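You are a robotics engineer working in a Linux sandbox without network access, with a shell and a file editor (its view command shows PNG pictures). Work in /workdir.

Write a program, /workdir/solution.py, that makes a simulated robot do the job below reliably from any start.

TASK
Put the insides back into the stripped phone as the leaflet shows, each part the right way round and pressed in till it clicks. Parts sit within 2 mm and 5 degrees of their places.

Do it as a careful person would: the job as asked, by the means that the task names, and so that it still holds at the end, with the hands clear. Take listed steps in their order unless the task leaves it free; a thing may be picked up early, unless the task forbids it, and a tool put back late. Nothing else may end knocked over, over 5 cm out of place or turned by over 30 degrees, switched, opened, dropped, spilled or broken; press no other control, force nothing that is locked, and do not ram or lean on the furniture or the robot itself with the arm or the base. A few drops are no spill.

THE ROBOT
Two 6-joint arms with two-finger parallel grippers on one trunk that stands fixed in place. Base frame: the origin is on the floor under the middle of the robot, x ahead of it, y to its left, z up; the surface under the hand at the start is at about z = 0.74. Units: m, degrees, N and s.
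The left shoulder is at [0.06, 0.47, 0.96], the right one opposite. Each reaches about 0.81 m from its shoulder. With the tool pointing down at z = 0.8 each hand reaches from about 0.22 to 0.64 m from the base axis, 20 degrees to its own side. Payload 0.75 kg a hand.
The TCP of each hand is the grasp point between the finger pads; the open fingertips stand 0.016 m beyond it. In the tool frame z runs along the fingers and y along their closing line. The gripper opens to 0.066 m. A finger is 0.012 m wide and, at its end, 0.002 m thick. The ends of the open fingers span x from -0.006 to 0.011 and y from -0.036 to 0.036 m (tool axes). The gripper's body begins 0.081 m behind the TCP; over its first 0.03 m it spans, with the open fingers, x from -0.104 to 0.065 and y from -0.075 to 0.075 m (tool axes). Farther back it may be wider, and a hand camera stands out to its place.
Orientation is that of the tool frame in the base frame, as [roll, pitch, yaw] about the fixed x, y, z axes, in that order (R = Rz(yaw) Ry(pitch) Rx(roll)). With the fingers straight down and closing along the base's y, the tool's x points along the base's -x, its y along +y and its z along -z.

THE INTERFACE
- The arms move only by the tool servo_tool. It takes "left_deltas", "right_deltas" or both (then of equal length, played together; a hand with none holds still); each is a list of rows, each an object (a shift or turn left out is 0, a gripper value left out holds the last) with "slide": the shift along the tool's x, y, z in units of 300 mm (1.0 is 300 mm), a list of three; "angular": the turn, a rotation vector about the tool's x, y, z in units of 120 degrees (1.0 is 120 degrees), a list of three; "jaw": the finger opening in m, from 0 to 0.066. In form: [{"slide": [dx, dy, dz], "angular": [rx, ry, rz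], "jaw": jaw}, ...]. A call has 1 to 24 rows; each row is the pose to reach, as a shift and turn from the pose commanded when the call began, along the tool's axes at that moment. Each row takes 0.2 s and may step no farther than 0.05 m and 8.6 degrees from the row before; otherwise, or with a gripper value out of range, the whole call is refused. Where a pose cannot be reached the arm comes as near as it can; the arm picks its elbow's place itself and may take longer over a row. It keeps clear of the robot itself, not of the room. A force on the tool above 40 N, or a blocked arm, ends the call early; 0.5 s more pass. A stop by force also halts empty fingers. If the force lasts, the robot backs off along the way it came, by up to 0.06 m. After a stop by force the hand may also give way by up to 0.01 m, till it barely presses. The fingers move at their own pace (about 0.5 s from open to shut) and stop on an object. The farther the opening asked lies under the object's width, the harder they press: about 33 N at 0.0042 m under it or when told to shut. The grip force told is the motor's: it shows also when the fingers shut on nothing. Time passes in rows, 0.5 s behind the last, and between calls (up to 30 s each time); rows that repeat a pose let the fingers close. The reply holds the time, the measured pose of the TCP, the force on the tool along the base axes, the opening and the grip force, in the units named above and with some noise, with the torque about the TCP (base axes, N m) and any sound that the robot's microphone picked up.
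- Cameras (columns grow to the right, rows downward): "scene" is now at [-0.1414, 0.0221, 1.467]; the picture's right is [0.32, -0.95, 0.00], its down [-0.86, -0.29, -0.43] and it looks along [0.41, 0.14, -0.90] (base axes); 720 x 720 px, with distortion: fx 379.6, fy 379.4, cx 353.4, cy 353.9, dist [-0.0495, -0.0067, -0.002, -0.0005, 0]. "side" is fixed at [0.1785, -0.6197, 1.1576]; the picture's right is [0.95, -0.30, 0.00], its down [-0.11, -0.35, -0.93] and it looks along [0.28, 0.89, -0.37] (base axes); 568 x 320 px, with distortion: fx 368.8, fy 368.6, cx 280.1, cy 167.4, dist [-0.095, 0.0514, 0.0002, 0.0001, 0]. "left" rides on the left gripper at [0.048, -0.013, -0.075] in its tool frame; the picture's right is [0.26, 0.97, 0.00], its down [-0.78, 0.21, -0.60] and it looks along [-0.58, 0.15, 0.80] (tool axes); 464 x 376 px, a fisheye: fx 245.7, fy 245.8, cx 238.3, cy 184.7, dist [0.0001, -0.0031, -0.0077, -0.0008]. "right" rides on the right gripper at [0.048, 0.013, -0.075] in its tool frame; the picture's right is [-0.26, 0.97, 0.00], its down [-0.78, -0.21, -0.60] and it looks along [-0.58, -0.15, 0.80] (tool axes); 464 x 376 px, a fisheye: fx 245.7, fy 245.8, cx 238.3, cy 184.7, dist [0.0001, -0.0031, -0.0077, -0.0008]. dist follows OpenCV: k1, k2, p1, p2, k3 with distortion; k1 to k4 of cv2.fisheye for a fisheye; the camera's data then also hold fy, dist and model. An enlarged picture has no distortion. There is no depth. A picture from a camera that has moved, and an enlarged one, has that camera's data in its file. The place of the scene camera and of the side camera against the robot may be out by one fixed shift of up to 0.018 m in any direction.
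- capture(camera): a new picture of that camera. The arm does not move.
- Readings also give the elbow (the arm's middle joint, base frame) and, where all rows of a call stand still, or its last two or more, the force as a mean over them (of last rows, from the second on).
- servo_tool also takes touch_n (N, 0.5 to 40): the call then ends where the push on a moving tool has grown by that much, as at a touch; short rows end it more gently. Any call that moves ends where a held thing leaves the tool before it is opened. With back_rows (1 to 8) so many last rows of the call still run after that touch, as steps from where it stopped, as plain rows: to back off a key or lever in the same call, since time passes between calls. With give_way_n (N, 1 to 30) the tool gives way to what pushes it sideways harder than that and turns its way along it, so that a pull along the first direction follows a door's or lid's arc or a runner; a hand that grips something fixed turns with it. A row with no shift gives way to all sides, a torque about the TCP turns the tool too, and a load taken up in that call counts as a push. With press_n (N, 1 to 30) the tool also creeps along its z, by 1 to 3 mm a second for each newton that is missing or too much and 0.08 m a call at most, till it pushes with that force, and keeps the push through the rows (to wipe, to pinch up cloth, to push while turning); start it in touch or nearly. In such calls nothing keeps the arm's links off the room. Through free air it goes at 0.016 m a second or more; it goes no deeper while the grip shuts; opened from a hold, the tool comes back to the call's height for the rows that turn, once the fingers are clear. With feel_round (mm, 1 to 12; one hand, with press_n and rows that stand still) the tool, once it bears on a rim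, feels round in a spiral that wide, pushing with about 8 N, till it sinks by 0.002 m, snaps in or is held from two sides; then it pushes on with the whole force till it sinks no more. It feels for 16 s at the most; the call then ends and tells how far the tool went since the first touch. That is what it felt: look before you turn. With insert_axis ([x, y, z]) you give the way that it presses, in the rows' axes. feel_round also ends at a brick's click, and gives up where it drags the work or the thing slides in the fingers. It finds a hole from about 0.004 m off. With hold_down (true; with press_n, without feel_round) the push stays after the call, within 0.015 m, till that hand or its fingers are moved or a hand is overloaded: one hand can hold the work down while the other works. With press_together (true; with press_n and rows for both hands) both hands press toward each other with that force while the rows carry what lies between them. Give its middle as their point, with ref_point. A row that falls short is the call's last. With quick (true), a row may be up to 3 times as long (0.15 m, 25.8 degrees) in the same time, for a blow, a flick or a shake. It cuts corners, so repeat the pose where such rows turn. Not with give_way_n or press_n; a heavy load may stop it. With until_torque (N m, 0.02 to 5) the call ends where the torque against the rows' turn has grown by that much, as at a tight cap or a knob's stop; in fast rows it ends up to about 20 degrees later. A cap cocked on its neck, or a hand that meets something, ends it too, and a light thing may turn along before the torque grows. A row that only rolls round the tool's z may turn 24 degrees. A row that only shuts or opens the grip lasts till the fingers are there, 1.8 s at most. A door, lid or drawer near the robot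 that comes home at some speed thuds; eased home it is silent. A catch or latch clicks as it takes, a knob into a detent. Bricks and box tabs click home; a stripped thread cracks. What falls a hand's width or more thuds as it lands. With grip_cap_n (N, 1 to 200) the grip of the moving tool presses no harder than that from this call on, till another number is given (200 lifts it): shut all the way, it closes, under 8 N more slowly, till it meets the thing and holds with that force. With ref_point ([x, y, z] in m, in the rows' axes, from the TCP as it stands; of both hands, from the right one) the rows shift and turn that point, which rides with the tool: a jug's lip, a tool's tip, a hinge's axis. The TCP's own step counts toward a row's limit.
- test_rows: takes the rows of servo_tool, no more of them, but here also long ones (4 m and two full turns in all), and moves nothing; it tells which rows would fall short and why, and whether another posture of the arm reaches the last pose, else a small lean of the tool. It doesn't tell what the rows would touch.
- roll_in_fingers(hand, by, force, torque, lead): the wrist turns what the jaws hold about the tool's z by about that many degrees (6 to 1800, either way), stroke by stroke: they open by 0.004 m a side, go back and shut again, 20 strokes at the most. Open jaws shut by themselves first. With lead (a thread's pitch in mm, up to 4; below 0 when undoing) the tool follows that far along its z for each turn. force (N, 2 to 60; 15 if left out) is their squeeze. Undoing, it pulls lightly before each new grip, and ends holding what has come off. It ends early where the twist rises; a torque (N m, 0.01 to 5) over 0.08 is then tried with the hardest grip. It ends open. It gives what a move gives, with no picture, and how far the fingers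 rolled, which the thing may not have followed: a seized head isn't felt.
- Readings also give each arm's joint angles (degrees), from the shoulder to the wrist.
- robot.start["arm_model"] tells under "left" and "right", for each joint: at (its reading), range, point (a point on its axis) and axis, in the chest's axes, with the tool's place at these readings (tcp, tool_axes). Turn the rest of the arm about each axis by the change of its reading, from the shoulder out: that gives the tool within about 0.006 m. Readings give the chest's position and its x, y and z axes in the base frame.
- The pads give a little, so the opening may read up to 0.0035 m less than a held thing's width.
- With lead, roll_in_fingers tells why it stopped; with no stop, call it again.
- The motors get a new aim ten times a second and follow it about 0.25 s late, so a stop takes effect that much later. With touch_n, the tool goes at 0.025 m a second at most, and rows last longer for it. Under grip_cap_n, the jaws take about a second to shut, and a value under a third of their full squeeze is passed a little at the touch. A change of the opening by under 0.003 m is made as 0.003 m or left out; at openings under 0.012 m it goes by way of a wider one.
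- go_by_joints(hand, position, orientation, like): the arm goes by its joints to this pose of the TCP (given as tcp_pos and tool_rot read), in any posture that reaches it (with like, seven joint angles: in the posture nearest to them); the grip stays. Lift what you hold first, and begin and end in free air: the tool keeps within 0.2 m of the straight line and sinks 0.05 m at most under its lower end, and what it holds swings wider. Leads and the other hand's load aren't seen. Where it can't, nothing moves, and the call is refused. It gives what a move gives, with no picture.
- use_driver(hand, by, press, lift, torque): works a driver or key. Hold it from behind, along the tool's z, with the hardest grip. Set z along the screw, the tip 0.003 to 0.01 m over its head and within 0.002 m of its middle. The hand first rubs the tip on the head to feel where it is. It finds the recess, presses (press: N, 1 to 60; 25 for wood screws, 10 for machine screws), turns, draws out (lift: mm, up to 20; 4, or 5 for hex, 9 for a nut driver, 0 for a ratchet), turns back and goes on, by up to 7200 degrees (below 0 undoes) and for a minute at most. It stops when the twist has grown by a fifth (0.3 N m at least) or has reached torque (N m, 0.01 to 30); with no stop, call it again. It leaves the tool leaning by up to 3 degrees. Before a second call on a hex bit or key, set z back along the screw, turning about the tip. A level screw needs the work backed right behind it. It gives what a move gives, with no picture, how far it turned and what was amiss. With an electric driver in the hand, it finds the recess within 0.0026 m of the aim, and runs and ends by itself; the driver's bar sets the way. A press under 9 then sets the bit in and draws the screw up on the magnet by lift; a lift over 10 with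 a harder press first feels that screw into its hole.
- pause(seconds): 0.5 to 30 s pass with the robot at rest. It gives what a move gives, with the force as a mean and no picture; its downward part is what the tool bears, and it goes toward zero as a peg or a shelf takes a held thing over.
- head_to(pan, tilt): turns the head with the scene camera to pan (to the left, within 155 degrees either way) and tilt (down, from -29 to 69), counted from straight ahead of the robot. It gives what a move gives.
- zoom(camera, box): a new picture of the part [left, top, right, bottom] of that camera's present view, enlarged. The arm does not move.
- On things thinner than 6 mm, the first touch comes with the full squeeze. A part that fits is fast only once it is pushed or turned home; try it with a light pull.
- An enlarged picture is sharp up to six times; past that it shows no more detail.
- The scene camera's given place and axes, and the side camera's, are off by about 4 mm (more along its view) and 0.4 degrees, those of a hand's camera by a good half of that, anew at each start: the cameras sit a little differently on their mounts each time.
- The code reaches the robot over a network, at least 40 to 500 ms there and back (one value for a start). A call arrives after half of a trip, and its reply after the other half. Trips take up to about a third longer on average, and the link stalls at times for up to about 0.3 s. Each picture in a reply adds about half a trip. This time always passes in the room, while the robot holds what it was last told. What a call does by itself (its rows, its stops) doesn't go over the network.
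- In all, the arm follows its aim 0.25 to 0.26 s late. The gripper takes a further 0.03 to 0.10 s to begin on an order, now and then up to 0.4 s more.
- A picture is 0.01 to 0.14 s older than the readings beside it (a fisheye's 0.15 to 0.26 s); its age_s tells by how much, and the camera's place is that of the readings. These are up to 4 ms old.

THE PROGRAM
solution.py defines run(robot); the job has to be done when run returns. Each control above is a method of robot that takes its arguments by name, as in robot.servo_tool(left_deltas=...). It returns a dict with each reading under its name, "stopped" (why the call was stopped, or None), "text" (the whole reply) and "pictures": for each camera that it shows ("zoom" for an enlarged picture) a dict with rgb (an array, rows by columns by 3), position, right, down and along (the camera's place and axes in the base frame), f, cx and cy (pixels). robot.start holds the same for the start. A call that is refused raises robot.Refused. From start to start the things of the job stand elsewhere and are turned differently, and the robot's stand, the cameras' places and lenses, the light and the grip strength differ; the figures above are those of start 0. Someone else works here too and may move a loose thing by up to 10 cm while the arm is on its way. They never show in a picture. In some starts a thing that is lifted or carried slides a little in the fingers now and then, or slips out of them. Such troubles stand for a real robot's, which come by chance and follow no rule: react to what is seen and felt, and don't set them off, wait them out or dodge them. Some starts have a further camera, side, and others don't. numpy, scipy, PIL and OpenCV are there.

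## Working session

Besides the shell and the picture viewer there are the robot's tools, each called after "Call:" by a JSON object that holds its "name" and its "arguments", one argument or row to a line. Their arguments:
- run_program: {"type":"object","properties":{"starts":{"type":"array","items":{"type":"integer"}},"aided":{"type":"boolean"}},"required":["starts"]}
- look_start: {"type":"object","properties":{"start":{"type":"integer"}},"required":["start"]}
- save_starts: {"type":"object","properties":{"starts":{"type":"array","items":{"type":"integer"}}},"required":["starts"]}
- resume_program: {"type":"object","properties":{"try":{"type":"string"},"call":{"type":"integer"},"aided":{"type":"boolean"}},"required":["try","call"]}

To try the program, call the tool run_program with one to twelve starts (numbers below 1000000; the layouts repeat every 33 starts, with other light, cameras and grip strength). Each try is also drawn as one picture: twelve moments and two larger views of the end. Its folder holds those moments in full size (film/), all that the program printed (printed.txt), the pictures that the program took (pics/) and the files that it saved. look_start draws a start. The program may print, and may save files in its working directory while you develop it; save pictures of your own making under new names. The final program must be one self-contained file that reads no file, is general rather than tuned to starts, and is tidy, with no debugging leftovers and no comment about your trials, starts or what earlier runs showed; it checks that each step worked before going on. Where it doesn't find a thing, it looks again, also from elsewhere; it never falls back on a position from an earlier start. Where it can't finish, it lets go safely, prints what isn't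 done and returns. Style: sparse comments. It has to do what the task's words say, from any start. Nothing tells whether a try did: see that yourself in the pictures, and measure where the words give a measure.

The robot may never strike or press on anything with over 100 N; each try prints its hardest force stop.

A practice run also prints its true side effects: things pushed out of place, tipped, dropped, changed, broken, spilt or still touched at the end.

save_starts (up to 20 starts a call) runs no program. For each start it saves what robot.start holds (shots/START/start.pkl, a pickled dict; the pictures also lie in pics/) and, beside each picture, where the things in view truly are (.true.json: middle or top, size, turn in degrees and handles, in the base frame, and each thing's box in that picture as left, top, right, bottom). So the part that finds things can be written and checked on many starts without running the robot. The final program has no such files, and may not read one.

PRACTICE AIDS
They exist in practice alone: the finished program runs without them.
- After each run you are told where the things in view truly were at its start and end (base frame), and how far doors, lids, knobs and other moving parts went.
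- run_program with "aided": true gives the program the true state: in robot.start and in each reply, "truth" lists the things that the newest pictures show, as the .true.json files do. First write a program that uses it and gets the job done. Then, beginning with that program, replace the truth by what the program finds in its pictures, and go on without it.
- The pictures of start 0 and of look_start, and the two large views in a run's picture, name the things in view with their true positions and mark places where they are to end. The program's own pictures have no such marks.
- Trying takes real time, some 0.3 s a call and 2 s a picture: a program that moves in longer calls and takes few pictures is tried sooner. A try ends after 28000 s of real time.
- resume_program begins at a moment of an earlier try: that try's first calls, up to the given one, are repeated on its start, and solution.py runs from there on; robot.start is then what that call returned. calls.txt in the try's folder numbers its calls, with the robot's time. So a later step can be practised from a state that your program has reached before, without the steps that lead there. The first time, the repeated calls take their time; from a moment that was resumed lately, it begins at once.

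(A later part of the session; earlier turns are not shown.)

```bash
cd /workdir && cat mk.sh && diff -r src bak/src067 && wc -l src/*.py && cat runs/068_start1012/say.txt | tail -40
```

```text
#!/bin/sh
cd /workdir; for f in src/*.py "$@"; do cat $f; echo; echo; done > solution.py; python3 -m py_compile solution.py
   77 src/a_geom.py
   77 src/b_models.py
  212 src/c_vision.py
  139 src/c_wmodels.py
  151 src/d_arm.py
  274 src/e_hand.py
   90 src/f_plan.py
  130 src/f_survey.py
  350 src/g_job.py
 1500 total
    v5 h short r3 s0.95 [ 0.53  1.79 -1.98 -0.17 -0.11 -0.05]
    v5 h batter r70 s0.77 [26.   35.02  0.04  0.14 -0.04 -0.02]
    v5 h chargi r70 s0.17 [26.71 43.81  0.01  0.06 -0.09 90.06]
    v5 h speake r70 s0.85 [ 44.19 -44.84  -0.02  -0.04   0.05   0.02]
    v5 h board  r70 s0.35 [15.51 18.33 -0.01 -0.03  0.05 90.11]
## PICK battery r yaw0 lean30 sk8 ti0 off26 h-2.9 gap8 G cost10.0 to [  50. -150.  -18.] roll0 call 0 real 989
  calib [-43.59  10.57  91.36]
    v12 r short r69 s0.94 [-0.16  2.48  0.35  1.35 -2.22 -0.22]
>>>> out of reach
## PICK battery r yaw0 lean30 sk8 ti0 off26 h-2.9 gap8 G cost10.0 to [  50. -150.  -18.] roll0 call 0 real 1017
    v13 r short r19 s0.95 [-1.6  -0.72 -2.95 -0.57 -1.35  0.08]
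    v14 r batter r12 s0.84 [-0.22  0.06 -0.23 -0.09  0.19 -0.1 ]
    v15 r batter r4 s0.82 [-0.52  0.27 -0.15  0.    0.02 -0.  ]
    v16 r batter r2 s0.83 [-0.03  0.   -0.02 -0.01 -0.14  0.  ]
>>>> it has to be taken another way
## PICK battery r yaw0 lean25 sk10 ti0 off26 h-2.7 gap2 G cost14.5 to [  50. -150.  -18.] roll0 call 0 real 1039
    v17 r short r17 s0.95 [-0.11  0.18  0.19 -0.03 -0.13 -0.01]
    v18 r batter r12 s0.82 [ 0.37 -0.16 -0.05  0.07  0.07 -0.01]
    v19 r batter r4 s0.81 [-0.46 -0.08  0.07 -0.01  0.05  0.04]
    v20 r batter r2 s0.82 [-0.02  0.    0.01  0.01  0.08 -0.  ]
  feel [269.42  15.12  -6.98]
    v21 r batter r2 s0.80 [ 0.13 -0.03 -0.08  0.11 -0.83 -0.07]
  grip 56.6 13.9
  !! call 0 t 1711.4 [] stopped (right hand): the held thing left the tool; the comm 32.2
>>>> stopped (right hand): the held thing left the tool; the commanded pose is now the measured one
    v22 h long r340 s0.96 [-198.92   -7.32   -0.47   -0.02   -0.04    4.17]
    v23 h long r3 s0.96 [-0.71  2.59 -2.75 -0.05 -0.09 -0.02]
    v23 h batter r105 s0.22 [ 49.    77.32   0.     0.16   0.06 -90.05]
    v23 h chargi r105 s0.75 [-34.03  80.06   0.04   0.12   0.12  -0.09]
    v23 h speake r105 s0.29 [64.66 86.08 -0.02 -0.01 -0.04  0.06]
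    v23 h board  r105 s0.68 [36.14 80.26  0.02  0.06  0.04 -0.05]
    v22 h short r340 s0.95 [220.83 -22.18   0.43   0.01   0.     0.2 ]
    v24 h short r3 s0.95 [ 0.55  1.83 -2.02 -0.17 -0.12 -0.05]
    v24 h batter r70 s0.73 [32.23 37.87  0.05  0.17 -0.08  4.72]
    v24 h chargi r70 s0.17 [32.57 46.68  0.01  0.06 -0.11 94.9 ]
    v24 h speake r70 s0.84 [ 44.34 -44.85  -0.02  -0.04   0.05  -0.03]
    v24 h board  r70 s0.37 [ 50.42   7.82   0.     0.01   0.   -89.92]
no move r yaw0 lean25 sk13 ti0 off26 h-1.1 gap2 G cost52.9 to [  50. -150.  -18.] roll0
    v25 r short r16 s0.93 [-0.6   0.15  0.59  0.25  0.15 -0.16]
    v26 r batter r12 s0.82 [-0.3   0.1   0.86  0.06 -0.07 -0.1 ]
```

```bash
cd /workdir && ./mk.sh && wc -l solution.py && cat src/a_geom.py src/b_models.py src/d_arm.py
```

```text
1518 solution.py
"""Refits the thirteen parts of a stripped phone in the leaflet's order.

Lengths are in mm and poses are 4 x 4 matrices.  The arms' readings are too coarse for the pockets,
so every grasp and every placing is aimed by fitting edge models to enlarged hand-camera pictures.
"""
import itertools
from contextlib import suppress

import cv2
import numpy as np
from scipy.spatial.transform import Rotation

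inv = np.linalg.inv
norm = np.linalg.norm


def pose(p=(0, 0, 0), R=None):
    T = np.eye(4)
    T[:3, 3] = p
    if R is not None:
        T[:3, :3] = R
    return T


def rot(v):
    return cv2.Rodrigues(np.array(v, float))[0]


def rotvec(R):
    return Rotation.from_matrix(R[:3, :3]).as_rotvec()


def flat(x=0.0, y=0.0, z=0.0, yaw=0.0):
    return pose((x, y, z), rot((0, 0, np.radians(yaw))))


def yaw_of(T):
    return np.degrees(np.arctan2(T[1, 0] - T[0, 1], T[0, 0] + T[1, 1]))


def tilt_of(T):
    return np.degrees(np.arccos(np.clip(T[2, 2], -1, 1)))


def apply(T, P):
    return np.asarray(P, float) @ T[:3, :3].T + T[:3, 3]


def twist(T):
    return np.r_[T[:3, 3], rotvec(T)]


def untwist(d):
    return pose(d[:3], rot(d[3:]))


def miss(T, U, point=(0, 0, 0)):
    """The shift of a point and the turn, in degrees, that lead from pose U to pose T."""
    return np.r_[apply(T, point) - apply(U, point), np.degrees(rotvec(T @ inv(U)))]


def levelled(T, z=None):
    return flat(*T[:2, 3], T[2, 3] if z is None else z, yaw_of(T))


def near(T, U, distance, angle):
    return norm((T - U)[:2, 3]) < distance and norm(miss(T, U)[3:]) < angle


def wrap(angle):
    return (angle + 180) % 360 - 180


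def corners(w, h, z=0.0):
    return np.array([(a * w / 2, b * h / 2, z) for a, b in ((-1, -1), (1, -1), (1, 1), (-1, 1))])


ORANGE, GOLD, BLACK, GLASS = (230, 125, 40), (200, 160, 50), (45, 42, 45), (55, 55, 110)
STEEL, GREY, WHITE = (175, 170, 180), (130, 128, 132), (205, 198, 198)


def plug(y, w, h, z):
    return [(0, y, w, h, 0, z, z, ORANGE), (0, y, 0.61 * w, 0.65 * h, 0, z + 0.15, z + 0.2, GOLD)]


def grille(y, w, count, z):
    return [(0, y + 1.81 * i, w, 0.86, 0, z, z, GREY) for i in range(count)]


def camera_module(w, h, top, colour, lens):
    return [(0, 0, w, h, 1, 0.25, top - 1.15, colour), (0, 2, lens, lens, lens, top - 0.65, top - 0.3, BLACK),
            (0, 2, 0.567 * lens, 0.567 * lens, lens, top + 0.15, top + 0.15, GLASS)
            ] + plug(2 - h / 2, 0.69 * w, 3.27, top - 0.85)


# Each part is a stack of slabs (x, y, width, length, corner radius, foot, top, colour), its body first.
SHAPES = {
    "main board": [(0, 0, 34, 46, 1, 1.1, 1.95, (40, 110, 65)), (-4, -12, 18, 11, 0.3, 3.4, 3.5, STEEL),
                   (3, 8, 14, 14, 0.3, 2.1, 3.35, BLACK), (12.5, -12, 3, 11, 0, 3.5, 3.5, GOLD),
                   (-11, 17, 7, 3, 0, 3.5, 3.5, GOLD)],
    "charging board": [(0, 0, 11, 54, 1, 1.1, 1.85, (45, 80, 150)), (0, -17, 5, 5, 0.3, 2.25, 3.15, BLACK),
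                       (1.5, 0, 8, 9, 0.3, 3.25, 3.3, STEEL), (-2, 18, 3, 9, 0, 3.3, 3.3, GOLD)],
    "earpiece": [(0, 0, 9, 22, 1, 0.4, 4.45, BLACK)] + plug(8.2, 6.2, 4.4, 4.65) + grille(-8, 5.35, 6, 4.6),
    "front camera": camera_module(9, 16, 5, (170, 50, 40), 7.3),
    "main camera": camera_module(15, 18, 7, (150, 145, 155), 11.33),
    "wide camera": camera_module(13, 18, 6.5, (170, 135, 40), 10.5),
    "zoom camera": camera_module(12, 18, 6.5, WHITE, 9.7),
    "loudspeaker": [(0, 0, 13, 34, 1, 0.6, 3.35, BLACK)] + plug(14.15, 9, 4.4, 3.6) + grille(-14.1, 7.8, 10, 3.55),
    "vibration motor": [(0, 0, 13, 24, 1, 0.25, 3.2, WHITE)] + plug(-9.2, 8.95, 4.35, 3.45),
    "battery": [(0, 0, 67.8, 57.8, 2, 0.8, 3.7, BLACK), (-28, 0, 10, 56, 1, 4.25, 4.3, (230, 190, 40))],
    "board shield": [(0, 0, 32, 44, 1.5, 0.9, 1.3, STEEL), (-7, -10, 12, 18, 1, 1.5, 1.5, BLACK)],
    "speaker cover": [(0, 0, 25, 56, 2, 0.9, 1.25, GREY), (6, -17, 8, 14, 1, 1.4, 1.4, GOLD)],
    "charging coil": [(0, 0, 46, 46, 5, 0.2, 1.0, BLACK), (0, 0, 40.85, 40.85, 41, 1.15, 1.15, ORANGE),
                      (0, 0, 20.9, 20.9, 21, 1.2, 1.2, BLACK), (-19, -17, 6, 8, 0, 1.15, 1.15, ORANGE)],
}

# The leaflet's order, and each part's place in the phone's frame.
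PLACES = {
    "main board": (-45, -9.5), "charging board": (67, 0), "front camera": (-68.5, -22), "earpiece": (-68.5, 1),
    "main camera": (-65, 24.5), "wide camera": (-49, 24.5), "zoom camera": (-34.5, 24.5),
    "vibration motor": (53, 19), "loudspeaker": (53, -15), "battery": (9.5, 0),
    "charging coil": (9.5, 0), "speaker cover": (59.7, 0), "board shield": (-45, -9.5),
}
COVERS = {"charging coil": 7.3, "speaker cover": 6.6, "board shield": 6.6}
FLOOR, RIBS, RIM = 3.0, 4.8, 7.5
MAT, PLATE, PEDESTAL = -20.0, -15.3, -7.0
REST_SIZES = ((150, 250), (150, 180))
DECK = (380, 1500, 838)  # the plate that bears the arms, in the base frame
LET_GO = 3.3
PROUD = 1.2
DROP = 3.1
HEADROOM = 1.3


def body(name):
    """A part's width, length and the height of its sides."""
    slab = SHAPES[name][0]
    return slab[2], slab[3], max(slab[6], 1.5)


def height(name):
    return max(slab[6] for slab in SHAPES[name])


def seat(name):
    return flat(*PLACES[name], COVERS.get(name, FLOOR))


def hull(name):
    return np.vstack([corners(*body(name)[:2], z) for z in (0, height(name))])


def lowest(name, W):
    return apply(W, hull(name))[:, 2].min()
TIP = pose((4, 0, 16), np.diag([-1.0, 1, -1]))
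JOINTS = [0, 1, 3, 4, 5, 6]
BAND = np.radians([0.15, 0.85, 0.25, 0.13, 0.17, 0.18])
MARGIN = np.radians([1.5, 0.3, 1.5, 1.5, 1.5, 1.5])
STIFFNESS = 1000 * np.array([250, 220, 330, 80, 125, 40])  # N mm per radian


class Setback(Exception):
    """A step didn't work."""


class Impasse(Setback):
    """Trying again wouldn't help."""


def turn(axis, u, v):
    return np.arctan2(axis @ np.cross(u, v), u @ v - (axis @ u) * (axis @ v))


class Chain:
    """An arm's kinematics, out to the tip frame: between the fingertips, z up the fingers, y across."""

    def __init__(self, model, chest):
        self.at, self.range = np.radians(model["at"])[JOINTS], np.radians(model["range"])[JOINTS]
        self.point = apply(chest, 1000 * np.array(model["point"])[JOINTS])
        self.axis = np.array(model["axis"])[JOINTS] @ chest[:3, :3].T
        self.axis /= norm(self.axis, axis=1, keepdims=True)
        axes = Rotation.from_matrix(np.transpose(model["tool_axes"])).as_matrix()
        self.home = chest @ pose(1000 * np.array(model["tcp"]), axes) @ TIP
        self.shoulder, self.wrist = self.point[1], apply(inv(self.home), self.point[4])
        self.length = norm(self.point[2] - self.shoulder) + norm(self.point[4] - self.point[2])

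    def links(self, q):
        T, axes, points = np.eye(4), [], []
        for axis, point, angle in zip(self.axis, self.point, q - self.at):
            axes.append(T[:3, :3] @ axis)
            points.append(apply(T, point))
            R = rot(axis * angle)
            T = T @ pose(point - R @ point, R)
        return T @ self.home, np.array(axes), np.array(points)

    def solve(self, T, offsets=0.0):
        """Joint angles for a tip pose, or None where it is out of reach."""
        a, upper, fore = self.axis, self.point[2] - self.shoulder, self.point[4] - self.point[2]
        w = apply(T, self.wrist) - self.shoulder
        bend = (w @ w - upper @ upper - fore @ fore) / (2 * norm(upper) * norm(fore))
        if abs(bend) > 0.975:
            return None
        d = np.zeros(6)
        d[0] = turn(a[0], upper + fore, w)
        d[2] = np.arccos(bend) - turn(a[2], upper, fore)
        d[1] = turn(a[1], upper + rot(a[2] * d[2]) @ fore, rot(-a[0] * d[0]) @ w)
        R = (rot(a[0] * d[0]) @ rot(a[1] * d[1]) @ rot(a[2] * d[2])).T @ T[:3, :3] @ self.home[:3, :3].T
        d[4] = np.arccos(np.clip(a[3] @ R @ a[5], -1, 1)) - turn(a[4], a[3], a[5])
        d[3] = turn(a[3], rot(a[4] * d[4]) @ a[5], R @ a[5])
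        d[5] = turn(a[5], a[4], (rot(a[3] * d[3]) @ rot(a[4] * d[4])).T @ R @ a[4])
        q = np.radians(wrap(np.degrees(self.at + d - offsets)))
        return q if self.allows(q) else None

    def allows(self, q):
        return np.all((q > self.range[:, 0] + MARGIN) & (q < self.range[:, 1] - MARGIN))


class Arm(Chain):
    """Drives the readings to a pose, allowing for the band within which each joint sticks."""

    def __init__(self, robot, hand):
        start = robot.start
        super().__init__(start["arm_model"][hand],
                         pose(1000 * np.array(start["chest position"]), np.transpose(start["chest axes"])))
        self.robot, self.hand = robot, hand
        self.sag, self.band = np.radians([0, 1.2, 0.25, 0, 0.05, 0]), BAND
        self.extra, self.clicks = np.zeros(6), 0
        self.read(start)
        self.aim = self.q - self.sag

    def read(self, reply):
        def value(name):
            return np.array(reply[f"{self.hand}_{name}"], float)

        self.reply, self.angles, self.force = reply, value("joint angles"), value("ft_force")
        self.clicks += any(line.startswith("heard") and ("snap" in line or "click" in line)
                           for line in reply.get("text", "").splitlines())
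        self.still = False
        self.width, self.squeeze = 1000 * value("gripper_width"), value("gripper_force")
        tcp = pose(1000 * value("tcp_pos"), Rotation.from_euler("xyz", value("tool_rot"), degrees=True).as_matrix())
        q = np.radians(self.angles[JOINTS])
        T, axes, points = self.links(q)
        T = T @ inv(TIP)
        J = np.vstack([np.cross(axes, T[:3, 3] - points).T, np.degrees(axes.T), np.degrees(np.eye(6))])
        off = np.r_[(tcp - T)[:3, 3], np.degrees(rotvec(tcp @ inv(T))), np.zeros(6)]
        self.q = q + np.linalg.lstsq(J, off, rcond=None)[0]
        self.tip = self.links(self.q)[0]

    def command(self, aim, wanted):
        T, before = self.links(aim)[0] @ inv(TIP), self.q
        like = self.angles.copy()
        like[JOINTS] = np.degrees(aim)
        try:
            self.read(self.robot.go_by_joints(
                hand=self.hand, position=(T[:3, 3] / 1000).tolist(), like=like.tolist(),
                orientation=Rotation.from_matrix(T[:3, :3]).as_euler("xyz", degrees=True).round(4).tolist()))
        except self.robot.Refused as refusal:
            raise Setback(str(refusal)) from refusal
        if self.reply["stopped"]:
            self.aim = self.q
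            raise Setback(self.reply["stopped"])
        self.aim, moved, way = aim, self.q - before, np.sign(wanted)
        slid = moved * way > np.radians([0.015, 0.08, 0.06, 0.06, 0.06, 0.08])
        self.extra = np.where(slid, 0, np.clip(self.extra * way, 0, 0.007) + 0.3 * BAND) * way
        if np.abs(moved).max() < 0.1:
            off = (self.q - aim - self.sag + way * self.band) * slid
            self.sag += 0.08 * off
            self.band = np.clip(self.band - 0.08 * way * off, 0.5 * BAND, 2 * BAND)

    def step(self, change):
        """Moves the joints by `change`, holding the idle ones in the middle of their bands."""
        way, centred = np.sign(change), self.q + change - self.sag
        aim = centred + way * (self.band + np.maximum(self.extra * way, 0))
        if not change[1::2].any():
            # A command that keeps the last one's orientation lands with much less scatter.
            keep = self.links(self.aim)[0]
            if np.any(np.abs(self.turned(centred, keep) - centred) > np.radians([1, 0.35, 1, 0.12, 1, 0.2])):
                keep = self.links(centred)[0]
            kept = self.turned(aim, keep)
            aim = kept if np.abs(kept - aim).max() < 0.026 else aim
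        self.command(aim, change)

    def turned(self, q, T):
        q = q.copy()
        for _ in range(3):
            now, axes, _ = self.links(q)
            q[1::2] += np.linalg.solve(axes[1::2].T, rotvec(T @ inv(now)))
        return q

    def nudge(self, T, within, point=(0, 0, 0)):
        """One step toward T by the joints that are worth unsticking for it."""
        _, axes, points = self.links(self.q)
        J = np.vstack([np.cross(axes, apply(self.tip, point) - points).T, np.degrees(axes.T)]) / np.c_[within]
        error = miss(T, self.tip, point) / within
        best, lowest = None, np.inf
        for code in range(1, 64):
            free = (code >> np.arange(6)) & 1 > 0
            change = np.zeros(6)
            change[free] = np.linalg.lstsq(J[:, free], error, rcond=None)[0]
            left = np.abs(J @ change - error)
            cost = (0.3 * left @ left + 30 * max(left.max() - 0.85, 0) + 30 * change @ change
                    + 0.1 * free.sum() + free[1::2].any() + free[1])
            if cost < lowest:
                best, lowest = change, cost
        self.step(best)
```

```bash
cd /workdir && cat src/g_job.py
```

```text
# How near the hand has to come, in mm along and degrees about x, y and z.
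ROUGH = (1.2, 1.2, 1.2, 1.2, 1.2, 1.5)
TAKE = (0.9, 0.9, 0.4, 0.7, 0.7, 1.2)
LAY = (1, 1, 0.8, 1, 1, 1.5)
FINE = (0.3, 0.3, 0.7, 0.9, 0.9, 0.4)
SCALES = (0.92, 0.96, 1.0, 1.04, 1.09)
ANYHOW = {"scales": SCALES[::2], "slack": (10, 10)}
TIPPED = [pose(R=rot(angle * np.array(axis))) for angle in (0.3, -0.3, 0.65, -0.65) for axis in ((1, 0, 0), (0, 1, 0))]
WIDER = ((6, 20, [np.eye(4)], 0.55), (35, 180, [np.eye(4)], 0.5), (10, 180, TIPPED, 0.47))
ASTRAY = (6, 30)
NAIL = np.array([5.0, 0, 0])
RESERVES = ((18, 0), (13, 1), (8, 3), (3, 6))  # reach in hand for pressing harder, and the cost of having no more


def straightening(name, W, side):
    """Where to put a fingertip on a part at W, counted from its seat, and how far to draw it."""
    end = side * np.array([0, body(name)[1] / 2 - 3.5, 0])
    spots, off = np.array([end, -end, 0 * end]), inv(seat(name)) @ W
    pinned = norm(off[:2, 3]) < 1
    shifts = (spots - apply(off, spots) + pinned * off[:3, 3])[:, :2]
    k = np.argmax(norm(shifts, axis=1) * (1.15, 1, 0 if name in COVERS else 1.5))
    return apply(off, spots[k])[:2], shifts[k]


class Job(Bench):
    def __init__(self, robot):
        super().__init__(robot)
        self.move, self.held = None, None  # the move under way, and the part's pose in the hand
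        self.last = flat()  # where the part being worked on was last known to be

    def approach(self, hand, T):
        for other in self.hands:
            if other is not hand:
                self.park(other)
        if not hand.calibrated:
            shoulder = apply(inv(hand.frame), hand.shoulder)
            rest = min((W[:3, 3] for W in (flat(), *self.rests.values())), key=lambda point: norm(point - shoulder))
            hand.jaw(66)
            hand.calibrate([hand.overlooking(rest - (0, y, 0), side, 0) for y, side in ((0, -60), (50, -90), (25, 60))])
            for point, side, lean in ((rest, 60, 18), (np.zeros(3), 60, 0), (np.zeros(3), -60, 18)):
                hand.travel(hand.overlooking(point, side, lean))
                hand.calibrated |= self.bearings(hand)
            if not hand.calibrated:
                raise Setback("the hand's camera finds no landmark")
        hand.travel(T)

    def bearings(self, hand, others=()):
        """Corrects the hand's readings by the nearest of the phone and the rests."""
        hand.local = np.eye(4)
        marks = sorted([(PHONE, flat()), *self.rests.items()], key=lambda mark: norm((mark[1] - hand.place)[:2, 3]))
        for model, W in marks[:2]:
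            J = hand.slopes(W)
            play = spread([0.5, 0.5, 0.1, 0.05, 0.05, 0.3] if model is PHONE else [4, 4, 0.3, 0.1, 0.1, 1])
            unsure = np.sqrt(np.diag(J @ (hand.doubt + PLAY) @ J.T + play))
            fit = sight(hand, model, W, 4 + 2.5 * unsure[:2].max(), others=[*self.others(), *others],
                        slack=(unsure[2], np.degrees(unsure[3:5].max())),
                        scales=(0.9, 1, 1.1) if unsure[2] > 6 else (1,))
            blur = inv(fit.info / 16 + inv(spread([50, 50, 50, 20, 20, 20])))
            if fit.score > 0.5 and hand.learn(W, fit.pose, blur + play):
                if model is not PHONE and blur[0, 0] + blur[1, 1] < 4:
                    self.rests[model] = levelled(hand.camera @ fit.T, PLATE)
                return True
        return False

    def fix(self, hand, name, W):
        """The same from close by, by the frame's edges round a part's seat; the part is at W."""
        views = [hand.look(corners(152, 74, RIBS)), hand.look(apply(seat(name), corners(*np.add(body(name)[:2], 30))))]
        fit = sight(hand, FRAME, flat(), 2.5, views, [*self.others(name), (PARTS[name], W)], slack=(1, 0.3))
        if fit.score < 0.45:
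            raise Setback("the phone's edges aren't where they should be")
        hand.correct(inv(fit.pose) @ hand.place)

    def inspect(self, hand, name, W, radius, slack=(10, 0.3)):
        """The part's pose; where it isn't as expected, it is sought farther off, turned and tipped."""
        model, others = PARTS[name], self.others(name)
        best = sight(hand, model, W, radius, None, others, scales=SCALES if slack[0] > 2 else (1,), slack=slack)
        for radius, turn, tips, enough in WIDER[:1] if model.plain else WIDER:
            if best.score < enough:
                views = [hand.look(apply(W, model.window(radius)))]
                fit = max((sight(hand, model, W @ tip, radius, views, others, turn=turn, **ANYHOW) for tip in tips),
                          key=score)
                leap = abs((fit.pose - best.pose)[2, 3]) / model.radius
                best = fit if fit.score > best.score + 0.05 + 0.2 * leap else best
        if best.score < 0.42:
            self.loose.pop(name, None)
            raise Setback("it isn't where it was")
        self.loose[name] = self.last = best.pose
        return best.pose

    def resting(self, eye, name, W, doubt=0):
        """W, moved along the line of sight onto what lies under it, if that is about as far as it seemed."""
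        W, plain = along_sight(eye, W, max(W[2, 3], MAT)), PARTS[name].plain
        for off in sorted(range(-doubt - 6 * plain, doubt + 6 * plain + 1, 3), key=abs):
            U = along_sight(eye, W, W[2, 3] + off)
            ground = self.ground(name, U)
            if abs(U[2, 3] - ground) < 3 and (tilt_of(W) < (20 if plain else 4 + doubt) or self.even(name, U)):
                return along_sight(eye, levelled(W) if plain or doubt or tilt_of(W) > 4 else W, ground)
        return W

    def suspects(self):
        """Spots to search, each with a radius: where the part was last, where something has changed, everywhere."""
        last, view = np.r_[self.last[:2, 3], -10], self.changes()
        self.blot(view, self.seated)
        middles = cv2.connectedComponentsWithStats(view.free)[3][1:]
        rays = [pose((x, y, 1)) for x, y in (middles - view.centre) / view.f]
        blobs = [along_sight(self.head, self.head.camera @ ray, -10)[:3, 3] for ray in rays]
        blobs, tiles = (sorted(spots, key=lambda spot: norm(spot - last)) for spots in (blobs, TILES))
        return [(last, 35)] + [(blob, 25) for blob in blobs[:8]] + [(tile, 85) for tile in tiles]

    def identify(self, hand, name, spot, radius):
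        """The part's best match round a spot, in any posture, apart from what is known to be something else."""
        self.approach(hand, flat(z=max(radius - 45, 0)) @ hand.overlooking(spot - (0, 0, 10), 60, 9))
        hand.jaw(66)
        self.bearings(hand)
        view, fits = hand.look(spot + PARTS[name].window(radius)), []
        for key in POSTURES[name]:
            fit = sight(hand, PARTS[key], flat(*spot), radius, [view], turn=180, count=6, **ANYHOW)
            fit.key, changes = key, self.changes()
            if key != name:
                inner = apply(inv(self.head.camera) @ fit.pose, hull(key) * (0.5, 0.5, 1))
                fit.score *= fit.quality * (changes.shows(changes.pixels(inner)).mean() > 0.2)
            known = any(near(fit.pose, T, 6, 360) for T in {**self.loose, **self.seated}.values())
            fit.score *= not known or key == name and fit.score > 0.55
            if key == name and fit.score > 0.5:
                return fit
            fits.append(fit)
        return max(fits, key=score)

    def faced(self, hand, key, W):
        """The pose of a part that stands on edge, turned so that the part's top faces along x."""
        scores = []
        for yaw in (0, 180):
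            face, best = W @ flat(yaw=yaw) @ pose((-body(key)[0] / 2, 0, height(key) / 2), rot((0, np.pi / 2, 0))), 0.4
            with suppress(Setback):
                self.approach(hand, levelled(W) @ flat(yaw=yaw + 180) @ flat(-70))
                self.bearings(hand)
                best = sight(hand, PARTS[key[0]], face, 6, turn=(0, 90, 180, 270), slack=(3, 5)).score
            scores.append(best)
        return W @ flat(yaw=180 * np.argmax(scores))

    def search(self, name):
        self.survey()
        best = None
        for spot, radius in self.suspects():
            if name in self.loose or best and best.score > 0.5:
                break
            with suppress(Setback):
                hand = self.hands[int(spot[0] > 80)]
                fit = self.identify(hand, name, spot, radius)
                if fit.score > (best.score if best else 0.4):
                    closer = sight(hand, PARTS[fit.key], fit.pose, 3, slack=(10, 10))
                    best, finder, W = fit, hand, self.resting(hand, fit.key, closer.pose, 9)
        if best:
            self.loose[best.key] = self.faced(finder, best.key, W) if best.key in POSTURES[name][2:] else W
        return name in self.loose or best is not None

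    def pick(self, name, move):
        hand, planned = move.hand, self.loose[name]
        self.approach(hand, planned @ move.T)
        hand.jaw(move.grasp.span + 10)
        self.bearings(hand)
        W = self.resting(hand, name, self.inspect(hand, name, planned, 12))
        if not near(W, planned, 12, 15):
            raise Setback("it has been moved")
        hand.go(flat(z=14) @ W @ move.T)
        hand.settle(flat(z=9) @ W @ move.T, ROUGH)
        W = self.inspect(hand, name, self.resting(hand, name, self.inspect(hand, name, W, 4)), 2, (0.03, 0.3))
        cost, move = move.cost, Move(hand, move.grasp, W, move.target, self.obstacles(name))
        if move.cost > cost + 2:
            raise Setback("it has to be taken another way")
        if move.gap < 6:
            hand.jaw(move.grasp.span + move.gap)
        if move.grounded:
            tilt = min(15 / move.grasp.span, 0.8)
            hand.settle(flat(z=3) @ W @ move.T, (0.7, 0.7, 1, tilt, tilt, 1))
            hand.feel(6)
        if not move.grounded or not near(hand.place, W @ move.T, 1.5, 2) or (hand.place - W @ move.T)[2, 3] > 1:
            hand.settle(W @ move.T, TAKE)
        W = self.inspect(hand, name, W, 2, (0.03, 0.3))
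        if not near(hand.place, W @ move.T, 2.5, 4) or (hand.place - W @ move.T)[2, 3] > move.leeway:
            raise Setback("the fingers aren't round it")
        held = inv(hand.place) @ W
        hand.jaw(0)
        if not hand.holding or not -3 < hand.width - move.grasp.span < 0.7:
            hand.jaw(move.grasp.span + move.gap)
            raise Setback("the grip missed")
        self.move, self.held, hand.load = move, held, apply(held, corners(*body(name)[:2]))
        hand.rise()
        if not hand.holding:
            raise Setback("it has slipped out")

    def put(self, name):
        move, hand = self.move, self.move.hand
        on_phone, rolled = name in PLACES and near(move.target, seat(name), 1, 1), tilt_of(move.target) > 1
        close = FINE if on_phone else LAY
        hand.travel(move.goal @ inv(self.held))
        if not rolled:
            self.bearings(hand, [(PARTS[name], hand.place @ self.held)])
        hand.go(flat(z=10) @ self.release_pose(name))
        raised, clicks = 0, hand.clicks
        for above, within in [(3, ROUGH)] + 7 * [(0, close)]:
            if hand.settle(flat(z=above + raised) @ self.release_pose(name), within, self.held[:3, 3]):
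                raised = max((hand.place - self.release_pose(name))[2, 3] + 0.8 - above, 0)
            if not rolled:
                self.held = inv(hand.place) @ self.inspect(hand, name, hand.place @ self.held, 2, (0.03, 1))
            if on_phone:
                self.fix(hand, name, hand.place @ self.held)
            error = miss(flat(z=raised) @ self.release_pose(name), hand.place, self.held[:3, 3])
            if np.all(np.abs(error) < 1.3 * np.array(close)) or hand.clicks > clicks:
                break
        self.loose[name] = self.last = levelled(hand.place @ self.held, move.target[2, 3] - 1.5)
        if rolled:
            del self.loose[name]
        span, obstacles = move.grasp.span, self.obstacles(name)
        gaps = [gap for gap in (10, 6) if hand_overlap(hand.place, span, gap + 1, obstacles) < -0.6]
        hand.let_go(span + max(gaps, default=LET_GO))
        hand.rise()

    def release_pose(self, name):
        move, held = self.move, self.held
        T = move.hand.attainable(move.goal @ inv(held), held[:3, 3], spare=2)[0]
        fingers = hand_overlap(T, move.grasp.span, LET_GO, self.obstacles(name))
        return flat(z=max(lowest(name, move.target) - lowest(name, T @ held), fingers + HEADROOM)) @ T

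    def pressing_pose(self, name):
        """The hand that best presses a part, and its pose with the fingers' ends on the part's middle."""
        spot, options = flat(z=height(name) + 1) @ seat(name), []
        for hand, yaw, (spare, toll) in itertools.product(self.hands, range(0, 360, 45), RESERVES):
            with suppress(Setback):
                T = spot @ flat(yaw=yaw) @ pose(R=rot((0, 0.17, 0))) @ pose(-NAIL)
                T, lean, q = hand.attainable(T, NAIL, spare)
                way = np.abs(q - hand.q) @ (3, 1, 1, 0.3, 0.3, 0.3)
                if hand_overlap(flat(z=0.5) @ T, 0, 0, self.obstacles(name)) < 0 and T[2, 0] < 0:
                    options.append((lean / 10 + strain(q) + way + toll * (1 + 2 * (name in COVERS)), hand, T))
        if not options:
            raise Impasse("no hand can press it")
        return min(options, key=lambda option: option[0])[1:]

    def press(self, name):
        """Pushes a part home; since it would click in askew too, it is first drawn straight if need be."""
        hand, T = self.pressing_pose(name)
        self.approach(hand, T)
        hand.jaw(66)
        self.bearings(hand, [(PARTS[name], self.loose[name])])
        clicks, pushed, above = hand.clicks, False, 9 + 33 * abs(T[2, 1])
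        for attempt in range(8):
            hand.go(flat(z=above + 5) @ T)
            hand.jaw(66)
            hand.settle(flat(z=above) @ T, ROUGH, NAIL)
            W = levelled(self.loose[name], seat(name)[2, 3] + PROUD * (hand.clicks == clicks))
            self.fix(hand, name, W)
            W = self.inspect(hand, name, W, 4, (0.03, 0.3))
            if hand.clicks > clicks:
                return
            if not near(W, seat(name), *ASTRAY):
                raise Setback("it lies beside its seat")
            hand.jaw(0)
            skew = 3.5 if name in COVERS else min(4.3, np.degrees(1.7 / max(body(name))))
            pushed = near(W, seat(name), 1, skew) and not pushed
            if pushed:
                hand.push(T, NAIL)
            else:
                spot, shift = straightening(name, W, (-1) ** attempt)
                hand.drag(flat(*spot) @ T, NAIL, shift)
            hand.rise(hand.place[2, 3] + 6)
        if hand.clicks == clicks:
            raise Setback("it doesn't click")

    def set_down(self, hand):
        options, obstacles = [], self.obstacles(self.move.grasp.name)
        for yaw in range(0, 360, 30):
            with suppress(Setback):
                T, lean, q = hand.attainable(flat(25, -120, MAT + 10, yaw) @ inv(self.held), self.held[:3, 3], 10)
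                options.append((lean + 5 * strain(q) + max(hand_overlap(T, 0, 0, obstacles), -8), T))
        T = min(options, key=lambda option: option[0], default=(0, hand.place))[1]
        hand.travel(T)
        hand.go(T)
        hand.feel()
        self.last = hand.place @ self.held
        self.loose.pop(self.move.grasp.name, None)
        hand.let_go(hand.width + 6)
        hand.rise()

    def recover(self, keep):
        """Lifts the hands; unless it is to be kept, what one still holds is set down on the mat."""
        for hand in self.hands:
            try:
                if len(hand.load) > 1 and not hand.holding:
                    self.last, hand.load = hand.place @ self.held, np.zeros((1, 3))
                    self.loose.pop(self.move.grasp.name, None)
                hand.rise()
                if hand.holding and not keep:
                    self.set_down(hand)
            except Setback as trouble:
                print(f"{hand.hand} hand: {trouble}")

    def fit(self, name):
        """Works on a part till its click is heard."""
        clicks, failed, pressed, troubles, searches = sum(hand.clicks for hand in self.hands), [], 0, 0, 0
        self.last = self.loose.get(name, flat())
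        for _ in range(30):
            key = next((key for key in POSTURES[name] if key in self.loose), None)
            try:
                if any(hand.holding for hand in self.hands):
                    self.put(self.move.grasp.name)
                elif not key:
                    searches += 1 if self.search(name) else 4
                    if searches > 7:
                        break
                elif key == name and near(self.loose[name], seat(name), *ASTRAY) and pressed < 2:
                    pressed += 1
                    self.press(name)
                else:
                    move, pressed, troubles = (self.route if key == name else self.righting)(key, failed), 0, 0
                    if not move:
                        del self.loose[key]
                        raise Setback("no hand can carry it")
                    failed.append((move.hand, move.grasp.yaw))
                    self.pick(key, move)
                    failed.clear()
            except Setback as trouble:
                print(f"{name}: {trouble}")
                troubles += 1
                if isinstance(trouble, Impasse):
                    break
                self.recover(keep=troubles < 3)
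            if sum(hand.clicks for hand in self.hands) > clicks:
                self.seated[name] = levelled(self.loose.pop(name, seat(name)), seat(name)[2, 3])
                return True
        return False


def run(robot):
    job = Job(robot)
    try:
        for hand in job.hands:
            job.park(hand)
        job.find_phone()
        job.survey()
        for name in PLACES:
            if not job.fit(name):
                break
    except Setback as trouble:
        print(trouble)
    job.recover(keep=False)
    for hand in job.hands:
        with suppress(Setback):
            job.park(hand)
    missing = [name for name in PLACES if name not in job.seated or not near(job.seated[name], seat(name), 2, 5)]
    print(f"Not fitted: {', '.join(missing)}." if missing else "All parts have clicked in.")
```

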